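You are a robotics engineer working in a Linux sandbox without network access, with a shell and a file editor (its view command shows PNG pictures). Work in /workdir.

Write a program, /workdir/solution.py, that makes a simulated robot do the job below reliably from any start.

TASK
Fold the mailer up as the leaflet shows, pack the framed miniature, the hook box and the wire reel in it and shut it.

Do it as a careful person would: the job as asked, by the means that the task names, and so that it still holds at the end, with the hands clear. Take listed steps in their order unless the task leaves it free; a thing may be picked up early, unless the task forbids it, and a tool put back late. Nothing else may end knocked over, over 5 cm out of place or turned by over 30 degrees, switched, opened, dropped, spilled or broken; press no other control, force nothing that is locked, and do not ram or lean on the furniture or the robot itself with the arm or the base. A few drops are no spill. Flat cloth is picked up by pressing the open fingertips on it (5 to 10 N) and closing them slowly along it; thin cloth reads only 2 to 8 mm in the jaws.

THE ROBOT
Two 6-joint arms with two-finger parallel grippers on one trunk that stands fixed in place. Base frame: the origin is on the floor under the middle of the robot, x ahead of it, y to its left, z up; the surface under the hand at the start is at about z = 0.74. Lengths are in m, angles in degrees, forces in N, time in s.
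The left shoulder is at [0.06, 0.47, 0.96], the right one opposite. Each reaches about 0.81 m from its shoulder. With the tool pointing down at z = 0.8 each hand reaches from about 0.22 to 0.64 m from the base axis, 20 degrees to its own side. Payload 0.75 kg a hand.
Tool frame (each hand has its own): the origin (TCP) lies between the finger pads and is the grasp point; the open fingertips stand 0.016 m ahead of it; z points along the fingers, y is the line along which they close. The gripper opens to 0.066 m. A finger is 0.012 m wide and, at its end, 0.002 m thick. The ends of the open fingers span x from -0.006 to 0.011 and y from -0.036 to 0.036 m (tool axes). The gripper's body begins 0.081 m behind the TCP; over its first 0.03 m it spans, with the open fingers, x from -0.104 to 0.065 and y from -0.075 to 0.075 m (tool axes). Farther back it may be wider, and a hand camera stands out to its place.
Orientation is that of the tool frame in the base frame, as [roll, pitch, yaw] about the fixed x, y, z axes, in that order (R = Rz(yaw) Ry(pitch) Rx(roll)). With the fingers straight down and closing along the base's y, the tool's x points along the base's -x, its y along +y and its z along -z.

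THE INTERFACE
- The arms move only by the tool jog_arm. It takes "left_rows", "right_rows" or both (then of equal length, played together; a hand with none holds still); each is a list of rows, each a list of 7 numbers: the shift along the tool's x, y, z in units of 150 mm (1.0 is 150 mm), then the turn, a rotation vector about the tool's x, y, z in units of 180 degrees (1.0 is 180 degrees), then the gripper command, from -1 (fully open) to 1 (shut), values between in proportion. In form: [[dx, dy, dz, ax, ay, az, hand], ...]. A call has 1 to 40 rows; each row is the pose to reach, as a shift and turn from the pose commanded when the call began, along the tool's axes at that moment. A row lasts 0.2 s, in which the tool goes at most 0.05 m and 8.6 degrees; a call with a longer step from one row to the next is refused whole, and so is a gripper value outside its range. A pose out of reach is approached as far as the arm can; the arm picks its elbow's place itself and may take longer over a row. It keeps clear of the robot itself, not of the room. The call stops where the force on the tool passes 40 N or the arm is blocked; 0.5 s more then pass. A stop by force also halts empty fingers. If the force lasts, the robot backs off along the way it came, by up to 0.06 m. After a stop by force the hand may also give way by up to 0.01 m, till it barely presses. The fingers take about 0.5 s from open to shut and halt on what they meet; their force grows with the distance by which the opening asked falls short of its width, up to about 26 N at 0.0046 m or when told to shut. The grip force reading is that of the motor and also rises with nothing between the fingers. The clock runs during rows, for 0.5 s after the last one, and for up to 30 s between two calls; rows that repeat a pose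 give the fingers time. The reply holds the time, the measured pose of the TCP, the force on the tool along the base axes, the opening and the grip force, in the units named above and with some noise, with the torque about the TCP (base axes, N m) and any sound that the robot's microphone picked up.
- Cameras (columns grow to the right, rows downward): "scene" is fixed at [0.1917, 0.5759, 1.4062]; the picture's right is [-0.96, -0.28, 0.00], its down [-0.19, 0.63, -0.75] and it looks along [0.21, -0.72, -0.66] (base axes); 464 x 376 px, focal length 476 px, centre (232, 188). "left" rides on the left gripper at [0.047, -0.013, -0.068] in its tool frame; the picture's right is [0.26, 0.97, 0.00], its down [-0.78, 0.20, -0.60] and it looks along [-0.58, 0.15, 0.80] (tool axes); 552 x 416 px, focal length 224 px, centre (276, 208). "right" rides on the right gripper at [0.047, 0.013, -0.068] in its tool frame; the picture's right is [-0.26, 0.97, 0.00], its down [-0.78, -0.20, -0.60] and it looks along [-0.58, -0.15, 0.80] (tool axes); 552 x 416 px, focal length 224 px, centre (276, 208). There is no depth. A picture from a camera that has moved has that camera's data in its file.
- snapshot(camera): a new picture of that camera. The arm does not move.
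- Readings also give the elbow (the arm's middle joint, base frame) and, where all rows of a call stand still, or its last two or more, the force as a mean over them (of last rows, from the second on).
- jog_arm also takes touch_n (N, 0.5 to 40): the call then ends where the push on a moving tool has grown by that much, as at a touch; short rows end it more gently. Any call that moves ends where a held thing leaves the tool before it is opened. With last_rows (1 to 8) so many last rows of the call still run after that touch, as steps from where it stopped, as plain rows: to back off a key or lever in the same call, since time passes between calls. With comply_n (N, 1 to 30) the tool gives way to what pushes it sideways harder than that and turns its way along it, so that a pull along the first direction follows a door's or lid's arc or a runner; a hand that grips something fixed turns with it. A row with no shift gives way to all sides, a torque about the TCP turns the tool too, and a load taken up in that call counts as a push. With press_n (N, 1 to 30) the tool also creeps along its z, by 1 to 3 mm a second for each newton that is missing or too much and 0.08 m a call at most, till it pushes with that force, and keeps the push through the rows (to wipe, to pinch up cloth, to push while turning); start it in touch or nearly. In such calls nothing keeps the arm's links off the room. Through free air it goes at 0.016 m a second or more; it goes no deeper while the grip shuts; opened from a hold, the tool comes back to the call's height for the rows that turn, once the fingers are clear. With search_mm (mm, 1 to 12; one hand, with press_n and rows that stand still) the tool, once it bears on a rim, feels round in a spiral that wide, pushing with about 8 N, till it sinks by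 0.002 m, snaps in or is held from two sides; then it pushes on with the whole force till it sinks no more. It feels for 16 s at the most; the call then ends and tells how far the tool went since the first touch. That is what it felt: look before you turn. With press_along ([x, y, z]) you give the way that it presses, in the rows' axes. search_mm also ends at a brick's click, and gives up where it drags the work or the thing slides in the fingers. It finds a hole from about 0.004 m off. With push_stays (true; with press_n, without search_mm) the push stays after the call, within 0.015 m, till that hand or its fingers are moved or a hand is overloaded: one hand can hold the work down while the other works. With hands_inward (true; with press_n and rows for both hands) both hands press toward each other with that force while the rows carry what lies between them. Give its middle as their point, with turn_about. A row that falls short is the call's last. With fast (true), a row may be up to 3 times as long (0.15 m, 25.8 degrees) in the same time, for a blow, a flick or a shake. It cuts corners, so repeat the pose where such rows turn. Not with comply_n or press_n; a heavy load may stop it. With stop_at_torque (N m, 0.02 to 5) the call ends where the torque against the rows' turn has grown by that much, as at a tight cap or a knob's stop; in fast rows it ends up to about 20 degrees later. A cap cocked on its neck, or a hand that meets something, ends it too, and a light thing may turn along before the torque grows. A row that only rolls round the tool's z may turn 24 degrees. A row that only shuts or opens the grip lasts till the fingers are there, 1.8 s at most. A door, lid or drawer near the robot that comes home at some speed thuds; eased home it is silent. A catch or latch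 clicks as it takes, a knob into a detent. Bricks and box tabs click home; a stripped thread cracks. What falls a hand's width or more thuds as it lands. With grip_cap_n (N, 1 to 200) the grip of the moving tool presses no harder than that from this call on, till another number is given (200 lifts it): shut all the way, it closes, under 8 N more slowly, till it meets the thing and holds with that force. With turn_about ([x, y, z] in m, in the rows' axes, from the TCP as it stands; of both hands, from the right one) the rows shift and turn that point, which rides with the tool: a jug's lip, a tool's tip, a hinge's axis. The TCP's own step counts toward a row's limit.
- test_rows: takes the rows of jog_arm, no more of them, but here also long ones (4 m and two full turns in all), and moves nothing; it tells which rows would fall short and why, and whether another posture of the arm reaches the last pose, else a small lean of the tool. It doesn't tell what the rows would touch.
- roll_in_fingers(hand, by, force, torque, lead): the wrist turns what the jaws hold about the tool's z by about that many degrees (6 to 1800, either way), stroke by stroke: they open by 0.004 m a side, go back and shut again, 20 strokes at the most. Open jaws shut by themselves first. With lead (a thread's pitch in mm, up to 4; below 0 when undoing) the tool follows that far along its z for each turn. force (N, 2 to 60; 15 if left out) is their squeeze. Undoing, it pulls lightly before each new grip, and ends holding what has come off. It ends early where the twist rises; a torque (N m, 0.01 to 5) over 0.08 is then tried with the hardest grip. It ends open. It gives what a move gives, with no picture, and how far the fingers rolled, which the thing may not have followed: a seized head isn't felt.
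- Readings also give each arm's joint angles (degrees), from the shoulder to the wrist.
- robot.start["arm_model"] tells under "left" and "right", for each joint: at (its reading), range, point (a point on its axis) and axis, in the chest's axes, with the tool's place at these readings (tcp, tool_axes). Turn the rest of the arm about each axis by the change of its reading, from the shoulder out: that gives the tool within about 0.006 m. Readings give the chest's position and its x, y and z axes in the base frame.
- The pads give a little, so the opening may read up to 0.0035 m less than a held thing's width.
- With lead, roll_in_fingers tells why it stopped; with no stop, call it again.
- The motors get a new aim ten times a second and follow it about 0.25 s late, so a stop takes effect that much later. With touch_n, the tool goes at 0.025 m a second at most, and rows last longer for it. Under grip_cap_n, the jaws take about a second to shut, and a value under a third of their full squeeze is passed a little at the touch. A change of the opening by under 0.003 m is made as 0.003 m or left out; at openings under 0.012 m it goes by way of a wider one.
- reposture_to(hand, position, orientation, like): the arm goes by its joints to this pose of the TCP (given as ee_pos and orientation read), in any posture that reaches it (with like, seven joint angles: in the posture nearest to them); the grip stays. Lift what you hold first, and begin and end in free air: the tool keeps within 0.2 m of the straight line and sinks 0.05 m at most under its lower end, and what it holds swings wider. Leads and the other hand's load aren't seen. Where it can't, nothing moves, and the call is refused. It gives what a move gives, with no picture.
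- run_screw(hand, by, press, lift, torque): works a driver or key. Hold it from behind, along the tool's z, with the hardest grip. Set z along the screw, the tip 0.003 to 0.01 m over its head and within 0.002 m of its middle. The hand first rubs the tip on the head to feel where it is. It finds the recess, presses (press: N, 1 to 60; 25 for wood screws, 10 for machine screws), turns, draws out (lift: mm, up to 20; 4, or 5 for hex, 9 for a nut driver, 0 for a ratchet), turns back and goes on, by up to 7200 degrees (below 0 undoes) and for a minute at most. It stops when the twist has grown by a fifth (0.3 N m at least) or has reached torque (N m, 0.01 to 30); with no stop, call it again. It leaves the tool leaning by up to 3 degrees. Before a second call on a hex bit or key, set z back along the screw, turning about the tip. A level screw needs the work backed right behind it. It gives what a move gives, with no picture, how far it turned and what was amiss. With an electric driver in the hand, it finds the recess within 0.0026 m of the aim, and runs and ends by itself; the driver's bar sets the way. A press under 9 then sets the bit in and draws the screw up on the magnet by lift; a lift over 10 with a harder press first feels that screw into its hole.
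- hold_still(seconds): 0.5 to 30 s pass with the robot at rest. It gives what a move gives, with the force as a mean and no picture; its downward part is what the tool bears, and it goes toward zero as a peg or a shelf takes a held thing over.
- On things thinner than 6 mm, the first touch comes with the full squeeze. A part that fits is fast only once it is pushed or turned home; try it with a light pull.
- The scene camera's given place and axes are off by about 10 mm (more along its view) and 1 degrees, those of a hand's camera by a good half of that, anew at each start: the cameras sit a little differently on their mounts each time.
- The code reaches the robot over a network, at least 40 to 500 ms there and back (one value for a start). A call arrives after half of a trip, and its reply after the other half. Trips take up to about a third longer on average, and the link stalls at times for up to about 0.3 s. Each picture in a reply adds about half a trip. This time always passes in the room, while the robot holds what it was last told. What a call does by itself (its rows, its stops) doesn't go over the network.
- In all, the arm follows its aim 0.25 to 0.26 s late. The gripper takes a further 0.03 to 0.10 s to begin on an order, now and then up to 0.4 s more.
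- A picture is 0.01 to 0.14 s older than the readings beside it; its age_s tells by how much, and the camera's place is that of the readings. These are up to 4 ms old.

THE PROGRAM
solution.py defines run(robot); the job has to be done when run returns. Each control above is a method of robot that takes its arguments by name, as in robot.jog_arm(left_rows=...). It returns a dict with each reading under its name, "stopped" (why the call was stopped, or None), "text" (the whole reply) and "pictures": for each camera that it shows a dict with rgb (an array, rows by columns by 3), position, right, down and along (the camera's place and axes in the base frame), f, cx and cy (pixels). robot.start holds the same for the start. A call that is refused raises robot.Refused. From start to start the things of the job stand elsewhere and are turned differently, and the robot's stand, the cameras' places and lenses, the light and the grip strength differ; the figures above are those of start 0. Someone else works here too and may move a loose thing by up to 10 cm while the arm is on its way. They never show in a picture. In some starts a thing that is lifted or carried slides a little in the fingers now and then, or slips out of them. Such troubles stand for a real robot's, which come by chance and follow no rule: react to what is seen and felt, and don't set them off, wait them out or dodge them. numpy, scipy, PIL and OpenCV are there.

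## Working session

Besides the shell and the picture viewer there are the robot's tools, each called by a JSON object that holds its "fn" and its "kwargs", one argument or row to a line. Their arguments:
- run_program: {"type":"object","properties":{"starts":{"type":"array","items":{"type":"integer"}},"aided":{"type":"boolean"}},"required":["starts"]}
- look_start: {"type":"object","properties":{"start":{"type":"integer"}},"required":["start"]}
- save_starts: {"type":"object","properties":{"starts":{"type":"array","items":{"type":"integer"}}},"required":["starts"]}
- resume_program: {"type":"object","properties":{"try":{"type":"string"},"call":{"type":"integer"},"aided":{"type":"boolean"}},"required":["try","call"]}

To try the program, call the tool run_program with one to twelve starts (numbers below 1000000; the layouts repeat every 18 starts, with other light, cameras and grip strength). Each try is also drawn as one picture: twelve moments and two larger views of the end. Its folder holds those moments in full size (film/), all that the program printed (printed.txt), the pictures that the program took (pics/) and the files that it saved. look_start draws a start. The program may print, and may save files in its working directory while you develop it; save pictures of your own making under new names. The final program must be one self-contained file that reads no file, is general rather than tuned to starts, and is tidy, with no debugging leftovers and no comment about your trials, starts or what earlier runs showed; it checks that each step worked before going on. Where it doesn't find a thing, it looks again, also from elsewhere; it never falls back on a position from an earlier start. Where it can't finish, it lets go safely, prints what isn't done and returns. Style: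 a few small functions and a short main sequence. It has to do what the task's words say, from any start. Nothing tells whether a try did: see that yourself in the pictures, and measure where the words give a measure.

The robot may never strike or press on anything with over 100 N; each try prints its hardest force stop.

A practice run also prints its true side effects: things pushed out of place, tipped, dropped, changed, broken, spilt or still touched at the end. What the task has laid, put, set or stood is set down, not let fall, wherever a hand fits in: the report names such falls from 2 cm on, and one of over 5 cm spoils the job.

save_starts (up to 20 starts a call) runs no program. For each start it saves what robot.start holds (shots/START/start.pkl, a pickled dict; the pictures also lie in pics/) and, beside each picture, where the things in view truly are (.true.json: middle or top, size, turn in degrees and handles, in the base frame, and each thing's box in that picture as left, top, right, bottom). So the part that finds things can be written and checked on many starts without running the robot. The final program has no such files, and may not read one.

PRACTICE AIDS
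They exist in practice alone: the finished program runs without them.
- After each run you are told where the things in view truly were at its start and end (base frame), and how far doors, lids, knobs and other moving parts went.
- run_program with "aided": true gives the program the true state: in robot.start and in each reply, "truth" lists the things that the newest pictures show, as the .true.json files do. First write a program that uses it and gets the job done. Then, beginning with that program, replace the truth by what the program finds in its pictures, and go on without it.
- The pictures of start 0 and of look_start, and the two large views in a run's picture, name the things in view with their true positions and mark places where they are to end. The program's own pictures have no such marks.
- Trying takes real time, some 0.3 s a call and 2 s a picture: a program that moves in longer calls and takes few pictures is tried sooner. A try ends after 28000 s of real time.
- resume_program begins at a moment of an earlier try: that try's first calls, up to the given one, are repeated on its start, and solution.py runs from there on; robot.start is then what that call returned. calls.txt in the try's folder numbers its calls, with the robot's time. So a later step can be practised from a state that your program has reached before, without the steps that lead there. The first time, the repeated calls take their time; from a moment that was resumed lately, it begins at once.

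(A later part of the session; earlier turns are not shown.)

```bash
cd /workdir && ls && wc -l src/*.py && cat build.sh
```

```text
an1.py
an2.py
an3.py
an4.py
an5.py
an6.py
an7.py
build.sh
cal.pkl
cal.py
calib0.py
calib1.py
calib2.py
calib3.py
chk.py
clr.py
clr2.py
dry.py
e1.py
e10.py
e11.py
e12.py
e13.py
e14.py
e15.py
e16.py
e17.py
e18.py
e19.py
e2.py
e20.py
e21.py
e3.py
e4.py
e5.py
e6.py
e7.py
e8.py
e9.py
ed.py
fake.py
feas.py
kin.py
lg.sh
lib0.py
lib1.py
lib2.py
lk.py
mk.sh
model.py
mont.py
off.py
ops.py
pics
plot.py
res.sh
runs
shots
solution.py
src
src_058
src_059
src_064
st.py
start0
t1.py
t2.py
t3.py
t4.py
t5.py
t6.py
t7.py
t8.py
t9.py
th.py
tips.py
v
vis.py
x1.py
  126 src/dev.py
  357 src/p1.py
  434 src/p2.py
  397 src/p3.py
  401 src/p4.py
   46 src/stub.py
 1761 total
#!/bin/bash
cat src/p1.py src/p2.py src/p3.py src/p4.py "$@" > solution.py
```

```bash
cd /workdir && cat src/p4.py
```

```text
# ---------------------------------------------------------------- packing

HAND_CORNERS = np.array([[65, 0, -82], [0, 76, -85], [0, -76, -85], *[[-104, y, z] for y in (-22, 22) for z in (-112, -152)]])


def carry_path(arm, name, turn):
    """Poses from the grasp on a thing, turned so from its place in the box, round the lid to that place."""
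    thing, start, s = THINGS[name], arm.in_frame(placed(arm.job.things[name])[1])[0], arm.side
    (x, y), beside = thing.place, min(320, 235 + abs(turn))
    stops = np.array([(*start[:2], 8, turn), (*start[:2], 44, turn), (start[0], s * max(abs(start[1]), beside), 44, turn),
                      (20, s * beside, 44, 0), (x - 16, s * 235, 44, 0), (x - 16, s * 200, 92, 0), (x - 16, y, 92, 0),
                      (x - 6, y, 80, 0), (x - 4, y, 26, 0), (x, y, CARD + 8, 0)])
    steps = [*stops[:2], *np.linspace(*stops[2:4], 2 + int(abs(turn) / 10)), *stops[4:]]
    return [(step[:3], rot(Z, step[3]) @ arm.hand(0, thing.lean, 180)) for step in steps]


def lane(arm):
    """A place beside the box where the hand has room to turn."""
    return vec(10, 345 * arm.side, 130)


def ease(arm, path, room):
    """The least margin of the joints, and of the hand from the leaflet, the mailer and the robot's stand."""
    (axes, origin), (p, R) = placed(arm.job.spot), path[0]
    path = [(q, R) for q in np.linspace(lane(arm), p + 80 * Z, 5)] + path
    joints = np.array([arm.joints(p, R) for p, R in path])
    if abs(np.diff(joints, axis=0)).max() > 2:
        return -99
    corners = np.vstack([p + HAND_CORNERS @ R.T for p, R in path[:-5]])
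    in_base = corners @ axes.T + origin
    margins = [room_at(room, in_base), np.max(in_base[:, ::2] - (170, 845), 1),
               np.max(abs(corners) - (56, 105, 66), 1), np.max(abs(corners - 58 * X) - (8, 148, 230), 1)]
    return min(np.min(margins) / 3, *map(joint_room, joints))


def grasp_turns(job, name):
    """The turns from its place in the box at which the hand can take the thing."""
    if len(THINGS[name].outline) > 4:
        return np.arange(-360, 360, 20)
    return (job.things[name][2] - job.spot[2]) % 180 + np.arange(-360, 181, 180)


def best_turn(arm, name):
    """The turn with the easiest path, or None where the thing lies out of reach."""
    room = room_map(without_things(arm.job.table))
    margins = {turn: ease(arm, carry_path(arm, name, turn), room) for turn in grasp_turns(arm.job, name)}
    turn = max(margins, key=lambda turn: min(margins[turn], 10) - abs(turn) / 100)
    return turn if margins[turn] > 2 else None


def search_table(job, name):
    """Look over both sides of the table, beginning where the thing was last seen; tells whether it lies there."""
    for arm in job.arms if job.things.pop(name, Y)[1] > 0 else job.arms[::-1]:
        arm.park()
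        spots = (spot_thing(view, name) for view in chain([snap(arm)], overview(arm)))
        spot = next((spot for spot in spots if spot is not None), None)
        arm.park()
        if spot is not None:
            job.things[name] = spot
            return True
    return False


def things_in_box(arm):
    look(arm)
    views = []
    for y in (60, -20):
        arm.travel(vec(-25, y * arm.side, 140), arm.hand(0, 20), OPEN)
        views.append(snap(arm))
    arm.park()
    return {name for name in THINGS for view in views if seen_in_box(view, name)}


def search_thing(job, name):
    if not search_table(job, name):
        if not any(name in things_in_box(arm) for arm in job.arms):
            raise Trouble(f'the {name} is not in sight')
        job.packed.add(name)


def hover(arm, name, p, R):
    """Go to a pose above the thing and look at it once more; tells whether it still lies as it did."""
    job = arm.job
    arm.travel(lane(arm), R, OPEN)
    arm.go((p, R))
    spot = spot_thing(snap(arm), name)
    if spot is None:
        search_thing(job, name)
        return False
    moved, job.things[name] = np.linalg.norm((spot - job.things[name])[:2]), spot
    return moved < 15


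def drag_thing(arm, name):
    """Press on the thing and draw it toward the place beside the box."""
    def top():
        return arm.in_frame(placed(arm.job.things[name])[1])[0] + THINGS[name].height * Z

    p = top()
    away = p - arm.in_frame(vec(60, 470 * arm.side, 0))[0]
    turn = rot(Z, np.degrees(np.arctan2(away[1], away[0])))
    R = next((turn @ arm.hand(0, k) for k in range(10, 45, 5) if arm.joints(p, turn @ arm.hand(0, k))[1] < np.radians(60)),
             turn @ arm.hand(0, 45))
    if hover(arm, name, p - 85 * R[:, 2], R):
        p = top()
        arm.go((p + 12 * Z, R, 16))
        arm.go((p,), (p, R, None, -5 * Z), step=5)
        way = (vec(60, 330 * arm.side, 0) - p) * (1, 1, 0)
        to = p + min(75, np.linalg.norm(way)) * unit(way)
        arm.go((to, R, None, -5 * Z), (to,), (to + 70 * Z, R, OPEN), step=10)
        arm.job.things[name][:2] += (placed(arm.job.spot)[0] @ (to - p))[:2]


def holds(arm, name):
    return abs(arm.width + 1 - THINGS[name].width) < 5


def carry(arm, name, path):
    """Take the thing along the path into the box; if that fails with it in the hand, put it back."""
    arm.go((path[0][0] + 22 * Z, path[0][1]))
    arm.go(path[0], step=6)
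    if arm.lag()[2] > 4:
        raise Trouble(f'the fingers came down on the {name}')
    arm.jaws(THINGS[name].width + 3)
    arm.jaws(0)
    done = 1
    try:
        for end, step in ((2, 10), (len(path) - 5, 20), (len(path) - 3, 20), (len(path) - 1, 10), (len(path), 5)):
            if not holds(arm, name):
                raise Trouble(f'the {name} is not in the fingers')
            arm.go(*path[done:end], step=step)
            done = end
        if not holds(arm, name) or arm.lag()[2] > 9:
            raise Trouble(f'the {name} did not go down into the box')
    except Trouble:
        if holds(arm, name):
            arm.go(*path[:done][::-1], step=15)
            arm.jaws(OPEN)
        raise
    arm.jaws(min(OPEN, THINGS[name].width + 6))
    arm.go(*path[-2:-5:-1], step=12)
    arm.go(path[-5])


def withdraw(arm):
    p, R = arm.pose(arm.goal)
    arm.go((vec(p[0], p[1], max(p[2], 100)), R), (lane(arm),))
    arm.park()


def fetch(arm, name):
    """Put the thing into the box, or else bring that nearer: draw it within reach, or see where it has gone."""
    job, turn = arm.job, best_turn(arm, name)
    if turn is None:
        return drag_thing(arm, name)
    p, R = carry_path(arm, name, turn)[0]
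    if hover(arm, name, p + 80 * Z, R):
        turns = grasp_turns(job, name)
        carry(arm, name, carry_path(arm, name, turns[abs(turns - turn).argmin()]))
        job.packed.add(name)
        del job.things[name]


def pack(job, name):
    for _ in range(8):
        if name not in job.things and name not in job.packed:
            search_thing(job, name)
        if name in job.packed:
            return
        arm = job.left if job.left.in_frame(placed(job.things[name])[1])[0][1] > 0 else job.right
        look(arm)
        if centre_box(job):
            continue
        try:
            fetch(arm, name)
            withdraw(arm)
        except Trouble as trouble:
            print(trouble)
            arm.draw_back(70, OPEN)
            withdraw(arm)
            job.packed.discard(name)
            search_thing(job, name)
    raise Trouble(f'the {name} cannot be picked up')


# ---------------------------------------------------------------- the steps

def survey(job):
    """Calibrate both arms on the flat blank, and find the things and the free table."""
    start_views = [View(arm, job.robot.start['pictures'][arm.name]) for arm in job.arms]
    views, tips, fits = list(overview(job.right)), {}, []
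    job.spot = search_mailer(start_views + views, vec(*WORK_SPOT), {})
    for arm in job.arms:
        own = []
        for p, R in calibration_poses(arm):
            arm.travel(p, R, OPEN)
            own.append(snap(arm))
        tips[arm] = find_fingertips(own)
        values, support = calibrate(own, {arm: tips[arm]}, align(arm, own[::2], job.spot), (20, 12, 8, 5, 3))
        if support < 90 * len(own):
            raise Trouble('the flat blank is not seen well enough')
        job.spot = values[:3]
        fits.append(values)
        views += own + (list(overview(arm)) if arm is job.left else [])
    job.spot = calibrate(views, tips, np.r_[(fits[0][:3] + fits[1][:3]) / 2, fits[0][3:], fits[1][3:]], (8, 5, 3, 3))[0][:3]
    job.table = map_table(views, job.spot)
    for name in THINGS:
        spots = [spot for spot in (spot_thing(view, name) for view in views) if spot is not None]
        if spots:
            job.things[name] = min(spots, key=lambda spot: np.linalg.norm((spots - spot)[:, :2], axis=1).sum())
    for arm in job.arms[::-1]:
        arm.park()


def panel(arm, name):
    return name if name in PANELS else f'{arm.name} {name}'


def expect(arm, angles):
    """Tell the next look which bends may have come about; paired panels are those on this arm's side."""
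    arm.job.expected |= {panel(arm, name): angle for name, angle in angles.items()}


def bend(arm, action, least, expected):
    """Do the action, and again if need be, till the first of the expected panels is seen bent by at least that angle."""
    job, name = arm.job, panel(arm, next(iter(expected)))
    for tries in range(4):
        if tries or job.angles[name] < least:
            look(arm)
        if job.angles[name] >= least:
            return
        if tries < 3:
            expect(arm, expected)
            try:
                action(arm)
            except Trouble as trouble:
                print(trouble)
                let_go(arm)
    raise Trouble(f'the {name} panel is not bent far enough')


@contextmanager
def held(arm, hold, *where):
    """This hand holds the mailer while the other one works."""
    look(arm)
    hold(arm, *where)
    yield arm.job.other(arm)
    let_go(arm)


def bring_within_reach(job):
    if any(arm.lean_to_reach(vec(80, 105 * arm.side, 0), 15) > 22 for arm in job.arms):
        arm = min(job.arms, key=lambda arm: arm.joints(CARD * Z, arm.hand())[1])
        look(arm)
        drag_blank(arm)
        job.other(arm).park()


def fold_back_ears(job):
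    for holder in job.right, job.left:
        with held(holder, hold_base) as arm:
            bend(arm, fold_back_ear, 75, {'back ear': 92})


def start_walls(job):
    """With the lid off the table, there is room to slide the mailer to where both arms reach all of it."""
    left, right = job.arms
    if job.angles['back'] < 24:
        with held(left, hold_base, 0, 45):
            bend(right, lambda arm: bend_back_wall(arm, 72), 24, {'back': 34})
    if job.angles['front'] < 16:
        take_back_ear(right)
        slide_to(right, better_spot(job, job.angles))
        let_go(right)
        look(left)
        bend(right, start_front_wall, 16, {'front': 30})
    with held(left, hold_base, -22, 45, 22):
        bend(right, lambda arm: bend_back_wall(arm, 93), 42, {'back': 50})


def raise_front_wall(job):
    with held(job.left, hold_base, 28, 28, 8, 18) as arm:
        bend(arm, fold_front_wall, 76, {'front': 86, 'left front ear': -3, 'right front ear': -3})
        job.angles['front'] = min(job.angles['front'], 86)  # seen edge-on, the wall may seem to lean inward
        bend(arm, start_side_flap, 11, {'inner wall': 22, 'wall top': 3})
    with held(job.right, hold_base, 0, 25) as arm:
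        bend(arm, start_side_flap, 11, {'inner wall': 22, 'wall top': 3})


def fold_front_ears(job):
    for holder in job.arms:
        with held(holder, hold_front_wall) as arm:
            bend(arm, fold_front_ear, 75, {'front ear': 92})
            if arm is job.left:
                steer_front_wall(holder, 94)
                job.angles['front'] = 86


def roll_side_wall(arm):
    job = arm.job
    bend(arm, raise_side_wall, 30, {'outer wall': 44, 'wall top': 6, 'inner wall': 38})
    expect(arm, {'outer wall': 51, 'wall top': 45, 'inner wall': 40})
    crease_wall_top(arm)
    job.heard, finishes = '', [stroke_wall, stroke_wall, rock_wall]
    bend(arm, lambda arm: roll_wall(arm, finishes.pop()), 78, {'outer wall': 90, 'wall top': 80, 'inner wall': 99})
    for force in (14, 19, 24):
        if 'click' not in job.heard:
            press_wall_top(arm, force)
            job.wait(3)
            arm.park()


def roll_side_walls(job):
    for holder, hold in (job.right, raise_back_wall), (job.left, hold_side_wall):
        if job.angles[job.other(holder).name + ' outer wall'] < 78:
            expect(holder, {'back': 46} if hold is raise_back_wall else {})
            with held(holder, hold) as arm:
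                roll_side_wall(arm)


def centre_box(job):
    """Slide the box to a better spot if there is one; tells whether it did."""
    spot = better_spot(job, job.angles, 165)
    if apart(spot, job.spot) < 45:
        return False
    arm = job.left if job.spot[1] + spot[1] > 0 else job.right
    look(arm)
    hold_side_wall(arm, 1)
    slide_to(arm, spot)
    let_go(arm)
    return True


def pack_things(job):
    for name in THINGS:
        pack(job, name)
    for name in THINGS.keys() - things_in_box(job.left):
        if search_table(job, name):
            job.packed.remove(name)
            raise Trouble(f'the {name} lies outside the box')
    job.table = without_things(job.table)


def fold_lid_flaps(job):
    centre_box(job)
    for holder in job.arms:
        with held(holder, hold_side_wall) as arm:
            bend(arm, crease_tuck, 40, {'tuck': 58, 'lid': 2})
            bend(arm, crease_wing, 28, {'wing': 44, 'lid': 2})
            bend(arm, fold_wing, 78, {'wing': 100, 'lid': -3})
    centre_box(job)


def close_lid(job):
    with held(job.left, press_wall_top) as arm:
        bend(arm, tip_lid, 25, {'lid': 35})
        bend(arm, shut_lid, 79, {'lid': 90, 'tuck': 90})


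STEPS = {'look the table over': survey,
         'bring the blank within reach': bring_within_reach,
         'fold the back ears': fold_back_ears,
         'start the front and back walls': start_walls,
         'raise the front wall': raise_front_wall,
         'fold the front ears': fold_front_ears,
         'roll the side walls over': roll_side_walls,
         'slide the box within reach': centre_box,
         'pack the things': pack_things,
         'fold the lid wings and the tuck flap': fold_lid_flaps,
         'shut the lid': close_lid}


def hands_off(job):
    for arm in job.arms:
        for move in let_go, Arm.park:
            try:
                move(arm)
                break
            except Trouble as trouble:
                print(trouble)


def attempt(job, step):
    """Try a step up to three times; tells whether it worked."""
    for _ in range(3):
        try:
            step(job)
            return True
        except Exception as trouble:
            print(trouble)
            hands_off(job)
    return False


def run(robot):
    job, to_do = Job(robot), list(STEPS)
    while to_do and attempt(job, STEPS[to_do[0]]):
        to_do.pop(0)
    print('Not done: ' + ', '.join(to_do) if to_do else 'The mailer is folded, packed and shut.')
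```

```bash
cd /workdir && cat src/p1.py
```

```text
"""Fold a roll-end mailer, pack three things in it and shut it.

Unless said otherwise, lengths are in mm and angles in degrees, in the mailer's frame: the origin lies on
the table under the middle of its base, x points toward the lid, y to the left and z up.
"""
from collections import namedtuple
from contextlib import contextmanager
from functools import cached_property
from itertools import chain

import cv2
import numpy as np
from scipy.spatial.transform import Rotation

X, Y, Z = np.eye(3)
TABLE, TABLE_FRONT = 740.0, 260
CARD = 3.0
WORK_SPOT = (365, -15, 0)  # x, y and yaw in the base frame at which both arms reach all of the mailer


class Trouble(Exception):
    """A step did not work."""


# ---------------------------------------------------------------- geometry

def vec(*values):
    return np.array(values, float)


def unit(v):
    return np.asarray(v, float) / np.linalg.norm(v)


def rot(axis, angle):
    return cv2.Rodrigues(unit(axis) * np.radians(angle))[0]


def polar(radius, angle):
    return radius * vec(np.cos(np.radians(angle)), np.sin(np.radians(angle)))


def placed(spot):
    """Axes and origin, in the base frame, of a frame that lies on the table at (x, y, yaw)."""
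    return rot(Z, spot[2]), vec(spot[0], spot[1], TABLE)


# ---------------------------------------------------------------- the blank

Panel = namedtuple('Panel', 'parent pivot axis outline')
SIDE_NAME = {1: 'left', -1: 'right'}
BASE_X, EAR_Y, WALL_Y, LID_Y = 54.0, 100.0, 99.7, 92.0
LID_HINGE, LID_LENGTH, WALL_HEIGHT = vec(54, 0, 65.1), 104.4, 66.0


def make_panels():
    """Each panel of the flat blank with its parent, its hinge and its outline (anticlockwise)."""
    def both(half):
        return half + [(x, -y) for x, y in half[::-1]]

    ear = [(56, 100), (56, 144), (60, 148), (100, 148), (113, 124), (114.5, 100)]
    wing = [(118, 92), (122, 105), (130, 117), (145, 132), (165, 146), (196, 146), (214, 92)]
    table = {'base': (None, (54, 0), (0, 1), both([(-54, 103.2), (54, 103.2)])),
             'front': ('base', (-54, 0), (0, 1), both([(-116.5, 100), (-54, 100)])),
             'back': ('base', (54, 0), (0, -1), both([(54, 100), (117.6, 100)])),
             'lid': ('back', (117.6, 0), (0, -1), both([(117.6, 92), (222, 92)])),
             'tuck': ('lid', (222, 0), (0, -1), both([(222, 89), (261, 89), (270, 86.6), (276.6, 80), (279, 71)]))}
    for s, side in SIDE_NAME.items():
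        for name, parent, y, points in (
                ('outer wall', 'base', 103.2, [(-54.5, 103.2), (-54.5, 166.3), (54.5, 166.3), (54.5, 103.2)]),
                ('wall top', side + ' outer wall', 166.3, [(-51, 166.3), (-51, 173.2), (51, 173.2), (51, 166.3)]),
                ('inner wall', side + ' wall top', 173.2, [(-51, 173.2), (-48, 234), (48, 234), (51, 173.2)]),
                ('front ear', 'front', 100, [(-x, y) for x, y in ear]),
                ('back ear', 'back', 100, ear),
                ('wing', 'lid', 92, wing)):
            table[f'{side} {name}'] = (parent, (0, s * y), (s, 0), [(x, s * y) for x, y in points])
    panels = {}
    for name, (parent, pivot, axis, points) in table.items():
        q = np.array(points, 'f4')
        q = q if cv2.contourArea(q, True) > 0 else q[::-1]
        panels[name] = Panel(parent, vec(*pivot, 0), vec(*axis, 0), np.c_[q, np.zeros(len(q))])
    return panels


PANELS = make_panels()


def panel_frames(angles):
    """For each panel, the turn and shift that take it from the flat blank to its place."""
    frames = {None: (np.eye(3), Z * CARD / 2)}
    for name, panel in PANELS.items():
        turn, (R, t) = rot(panel.axis, angles.get(name, 0.0)), frames[panel.parent]
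        frames[name] = R @ turn, t + R @ (panel.pivot - turn @ panel.pivot)
    del frames[None]
    return frames


# ---------------------------------------------------------------- the arms

UPPER, FORE, HAND, KINK = 305.9, 300.0, 199.7, np.radians(11.31)
TIP = vec(3, 0, 16)
OPEN = 66.0
DOWN = np.diag([-1.0, 1, -1])
GIVE = np.radians([0.6, 0.2, 0.27, 0.9, 0.55, 1.0]) / 1000
# How much is unknown: joint offsets, bend for each N m, shoulder shift, camera shift and turn, edge blur.
ARM_SPREAD = np.r_[0.7, 1, 1, 3, 3, 3, [0.6] * 6, 0.5, 0.5, 1.5, [6] * 3, [0.6] * 3, 0.5]
Way = namedtuple('Way', 'p R gap force', defaults=(None, None, (0, 0, 0)))


def about_y(a):
    return np.array([[np.cos(a), 0, np.sin(a)], [0, 1, 0], [-np.sin(a), 0, np.cos(a)]])


def about_z(a):
    return np.array([[np.cos(a), -np.sin(a), 0], [np.sin(a), np.cos(a), 0], [0, 0, 1]])


def links(q):
    """Points (from the shoulder) and axes of the six joints, and the tool's axes, at joint angles in radians."""
    waist = about_z(q[0])
    fore = waist @ about_y(q[1] + q[2])
    rolled = fore @ about_z(q[3])
    tool = rolled @ about_y(q[4]) @ about_z(q[5])
    elbow = UPPER * (waist @ about_y(q[1] + KINK))[:, 2]
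    wrist = elbow + FORE * fore[:, 2]
    points = np.array([0 * Z, 0 * Z, elbow, wrist, wrist, wrist])
    return points, np.array([Z, waist[:, 1], waist[:, 1], fore[:, 2], rolled[:, 1], tool[:, 2]]), tool


def forward(side, q):
    points, _, tool = links(q)
    return vec(60, 470 * side, 960) + points[3] + HAND * tool[:, 2], tool


def inverse(side, p, R):
    w = p - HAND * R[:, 2] - vec(60, 470 * side, 960)
    d = min(np.linalg.norm(w), UPPER + FORE - 0.001)
    waist, slope = np.arctan2(w[1], w[0]), np.arctan2(np.hypot(w[0], w[1]), w[2])
    upper = slope - np.arccos((UPPER ** 2 + d * d - FORE ** 2) / (2 * UPPER * d)) - KINK
    fore = slope + np.arccos((FORE ** 2 + d * d - UPPER ** 2) / (2 * FORE * d))
    M = (about_z(waist) @ about_y(fore)).T @ R
    return vec(waist, upper, fore - upper, np.arctan2(M[1, 2], M[0, 2]), np.arccos(np.clip(M[2, 2], -1, 1)),
               np.arctan2(M[2, 1], -M[2, 0]))


def loads(q):
    """Torque of the arm's weight on each joint, in N m."""
    points, axes, tool = links(q)
    elbow, wrist = points[2:4]
    mass = vec(0.79, 0.73, 0.115, 0.6)
    middles = np.array([0.68 * elbow, elbow + 190 * axes[3], wrist + 47 * axes[5], wrist + tool @ vec(-20, 0, 105)])
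    moments = np.array([mass[k:] @ (middles[k:] - point) for k, point in zip((0, 0, 1, 2, 2, 3), points)])
    return 0.00981 * (moments[:, 0] * axes[:, 1] - moments[:, 1] * axes[:, 0])


def joint_room(q):
    """How far the joints are from their limits and from a straight wrist."""
    q = np.degrees(q)
    return min(70 - q[1], q[2] - 10, 126 - q[4], q[4] - 3, 175 - abs(q[3]), 175 - abs(q[5]))


def fractions(n, ease):
    """Shares of a way in n steps; easing out keeps the soft joints from swinging past its end."""
    return np.r_[1:n, n - vec(0.45, 0.15, 0) if ease else n] / n


def camera_pose(picture):
    axes = np.c_[picture['right'], picture['down'], picture['along']]
    return 1000 * vec(*picture['position']), Rotation.from_matrix(axes).as_matrix()


class Arm:
    """Moves the point between the fingertips, allowing for the joints' offsets, sag, friction and give."""

    def __init__(self, job, side):
        self.job, self.side, self.name = job, side, SIDE_NAME[side]
        self.read(job.robot.start)
        (p, R), (eye, axes) = self.seen, camera_pose(job.robot.start['pictures'][self.name])
        self.mount = R.T @ (eye - p), R.T @ axes
        self.calibrate(0 * ARM_SPREAD)
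        self.rebase()
        self.goal, self.gap, self.push = self.q, OPEN, np.zeros(3)

    def calibrate(self, values):
        offset, bend, self.shift, lens_shift, lens_turn, self.blur = np.split(values, [6, 12, 15, 18, 21])
        self.offset, self.bend = np.radians([offset, bend])
        self.lens = self.mount[0] + lens_shift, cv2.Rodrigues(np.radians(lens_turn))[0] @ self.mount[1]

    def read(self, reply):
        self.seen = (1000 * vec(*reply[self.name + '_ee_pos']),
                     Rotation.from_euler('xyz', reply[self.name + '_orientation'], degrees=True).as_matrix())
        self.q = inverse(self.side, *self.seen)
        self.width = 1000 * reply[self.name + '_width']
        self.force = vec(*reply[self.name + '_ft_force'])

    def rebase(self):
        """Take it that the arm is told to stay where it is."""
        self.aim, self.way = self.q, np.zeros(6)
        self.told = self.order(self.q)

    def order(self, q):
        """The pose to ask for so that the joints come to rest at q."""
        torque = loads(q)
        sag = vec(0, 0.2, -0.25, 0, -0.05, 0) + torque * [0, 0.129, 0.245, 0.7, 0.45, 0]
        friction = vec(0.28, 0.11, 0.3, 0.15, 0.17, 0.27) + abs(torque) * [0, 0.09, 0.065, 0, 0, 0]
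        return forward(self.side, q + np.radians(self.way * friction - sag))

    def pose(self, q=None):
        """Where the fingertips are at these joint readings."""
        q = self.q if q is None else q
        p, R = forward(self.side, q + self.offset + self.bend * loads(q))
        return self.in_frame(p + R @ TIP - self.shift, R)

    def joints(self, p, R, force=(0, 0, 0)):
        """Joint readings at which the fingertips are at p and push with that force."""
        axes, origin = placed(self.job.spot)
        q = inverse(self.side, axes @ (p - R @ TIP) + origin + self.shift, axes @ R)
        points, joint_axes, tool = links(q)
        levers = np.cross(joint_axes, points[3] + tool @ (TIP + HAND * Z) - points)
        return q - self.offset - self.bend * loads(q) + GIVE * (levers @ axes @ force)

    def hand(self, tilt=0, lean=0, spin=0):
        """Fingers down and closing along y, then spun, with the wrist tilted to its own side and leant to the front."""
        return rot(Y, -lean) @ rot(X, -self.side * tilt) @ DOWN @ rot(Z, spin)

    def lean_to_reach(self, p, tilt, least=0, spin=0):
        """The least lean with which the arm reaches p with ease."""
        leans = range(least, 31, 2)
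        return next((k for k in leans if self.joints(p, self.hand(tilt, k, spin))[1] < np.radians(63)), leans[-1])

    def go(self, *ways, step=25):
        """Straight lines through the waypoints; a waypoint keeps the last turn and gap unless it gives new ones."""
        last, rows = Way(*self.pose(self.goal), self.gap, self.push), []
        for count, way in enumerate((Way(*way) for way in ways), 1):
            way = Way(vec(*way.p), last.R if way.R is None else way.R, last.gap if way.gap is None else way.gap,
                      vec(*way.force))
            turn = cv2.Rodrigues(last.R.T @ way.R)[0].ravel()
            n = int(max((np.linalg.norm(way.p - last.p) + 40 * np.linalg.norm(turn)) / step,
                        np.linalg.norm(way.force - last.force) / 3, np.degrees(np.linalg.norm(turn)) / 6) - 0.001) + 1
            for t in fractions(n, count == len(ways) and np.linalg.norm(way.p - last.p) > 9 * n):
                rows.append((self.joints(last.p + t * (way.p - last.p), last.R @ cv2.Rodrigues(t * turn)[0],
                                         last.force + t * (way.force - last.force)), way.gap))
            last = way
        self.goal, self.gap, self.push = self.joints(last.p, last.R), last.gap, last.force
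        self.play(rows)

    def travel(self, p, R, gap=None):
        """Through free air, by the joints."""
        start, self.goal = self.aim, self.joints(vec(*p), R)
        self.gap, self.push = self.gap if gap is None else gap, np.zeros(3)
        path = [forward(self.side, start + (self.goal - start) * t) for t in np.linspace(0, 1, 11)]
        worst = max(max(np.linalg.norm(b[0] - a[0]) / 28, np.linalg.norm(b[1] - a[1]) / 0.15) for a, b in zip(path, path[1:]))
        n = int(10 * worst) + 1
        self.play([(start + (self.goal - start) * t, self.gap) for t in fractions(n, True)])

    def jaws(self, gap):
        self.gap = gap
        self.play([(self.aim, gap)])

    def play(self, rows):
        """Send rows of joint angles and gaps; carry on where the robot only stops because card gave way in the jaws."""
        while rows:
            before, (p0, R0), coded = (self.aim, self.told), self.told, []
            for q, gap in rows[:40]:
                self.way = np.clip(self.way + (q - self.aim) / np.radians(0.04), -1, 1)
                self.aim, self.told = q, self.order(q)
                turn = cv2.Rodrigues(R0.T @ self.told[1])[0].ravel()
                coded.append(np.r_[R0.T @ (self.told[0] - p0) / 150, turn / np.pi, 1 - 2 * gap / OPEN].round(7).tolist())
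            try:
                reply = self.job.call('jog_arm', **{self.name + '_rows': coded})
            except self.job.robot.Refused as refusal:
                self.aim, self.told = before
                self.goal = self.aim
                raise Trouble(f'the {self.name} arm refused a move: {refusal}')
            stop = reply['stopped']
            if stop:
                self.job.recover(self)
                if 'left the tool' not in stop:
                    self.goal, self.push = self.q, np.zeros(3)
                    raise Trouble(f'the {self.name} arm was stopped: {stop}')
                rows = rows[int(stop.split('row ')[1].split()[0]) - 1:]
                continue
            rows = rows[40:]
            if 'out of reach' in reply['text']:
                goal, failed = self.goal, self.push.any() or np.linalg.norm(self.pose()[0] - self.pose(self.aim)[0]) > 10
                self.settle()
                if failed:
                    raise Trouble(f'the {self.name} arm does not reach')
                self.goal = goal

    def settle(self):
        """In free air: make sure of the pose that the robot holds as commanded."""
        self.rebase()
        self.goal, self.push = self.q, np.zeros(3)
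        try:
            self.job.call('reposture_to', hand=self.name, position=(self.told[0] / 1000).tolist(),
                          orientation=Rotation.from_matrix(self.told[1]).as_euler('xyz', degrees=True).tolist())
        except self.job.robot.Refused:
            pass

    def in_frame(self, p, R=np.eye(3)):
        """A pose of the base frame in the mailer's frame."""
        axes, origin = placed(self.job.spot)
        return axes.T @ (p - origin), axes.T @ R

    def lag(self):
        return self.pose()[0] - self.pose(self.goal)[0]

    def draw_back(self, distance=80, gap=None):
        """Let go and back off along the fingers."""
        p, R = self.pose(self.goal)
        self.go((p, R))
        if gap is not None:
            self.jaws(gap)
        self.go((p - distance * R[:, 2], R), step=15)

    def park(self):
        """Up, and out to this arm's own side, where its camera has the mailer in view."""
        p, R = self.pose(self.goal)
        self.go((p, R), (vec(p[0], p[1], max(p[2], 130)), R))
        home = vec(-55, 200 * self.side, 175)
        self.travel(home, self.hand(24, self.lean_to_reach(home, 24, 4)), OPEN)
        if np.linalg.norm(self.lag()) > 3:
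            self.settle()


class Job:
    """The robot, and what is known of the mailer."""

    def __init__(self, robot):
        self.robot, self.heard, self.table, self.things, self.packed = robot, '', None, {}, set()
        self.spot, self.angles, self.expected = vec(*WORK_SPOT), dict.fromkeys(PANELS, 0.0), {}
        self.arms = self.left, self.right = Arm(self, 1), Arm(self, -1)
        for arm in self.arms:
            arm.settle()

    def call(self, control, **arguments):
        reply = getattr(self.robot, control)(**arguments)
        for arm in self.arms:
            arm.read(reply)
        self.heard += ' '.join(line for line in reply['text'].splitlines() if 'heard' in line)
        return reply

    def wait(self, seconds):
        self.call('hold_still', seconds=seconds)

    def other(self, arm):
        return self.left if arm is self.right else self.right

    def recover(self, stopped):
        """A stop takes the push off both arms: give it back to the one that holds the work."""
        for arm in self.arms:
            arm.rebase()
        holder = self.other(stopped)
        if holder.push.any():
            force, holder.push = holder.push, np.zeros(3)
            holder.go((*holder.pose(holder.goal), None, force))
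```

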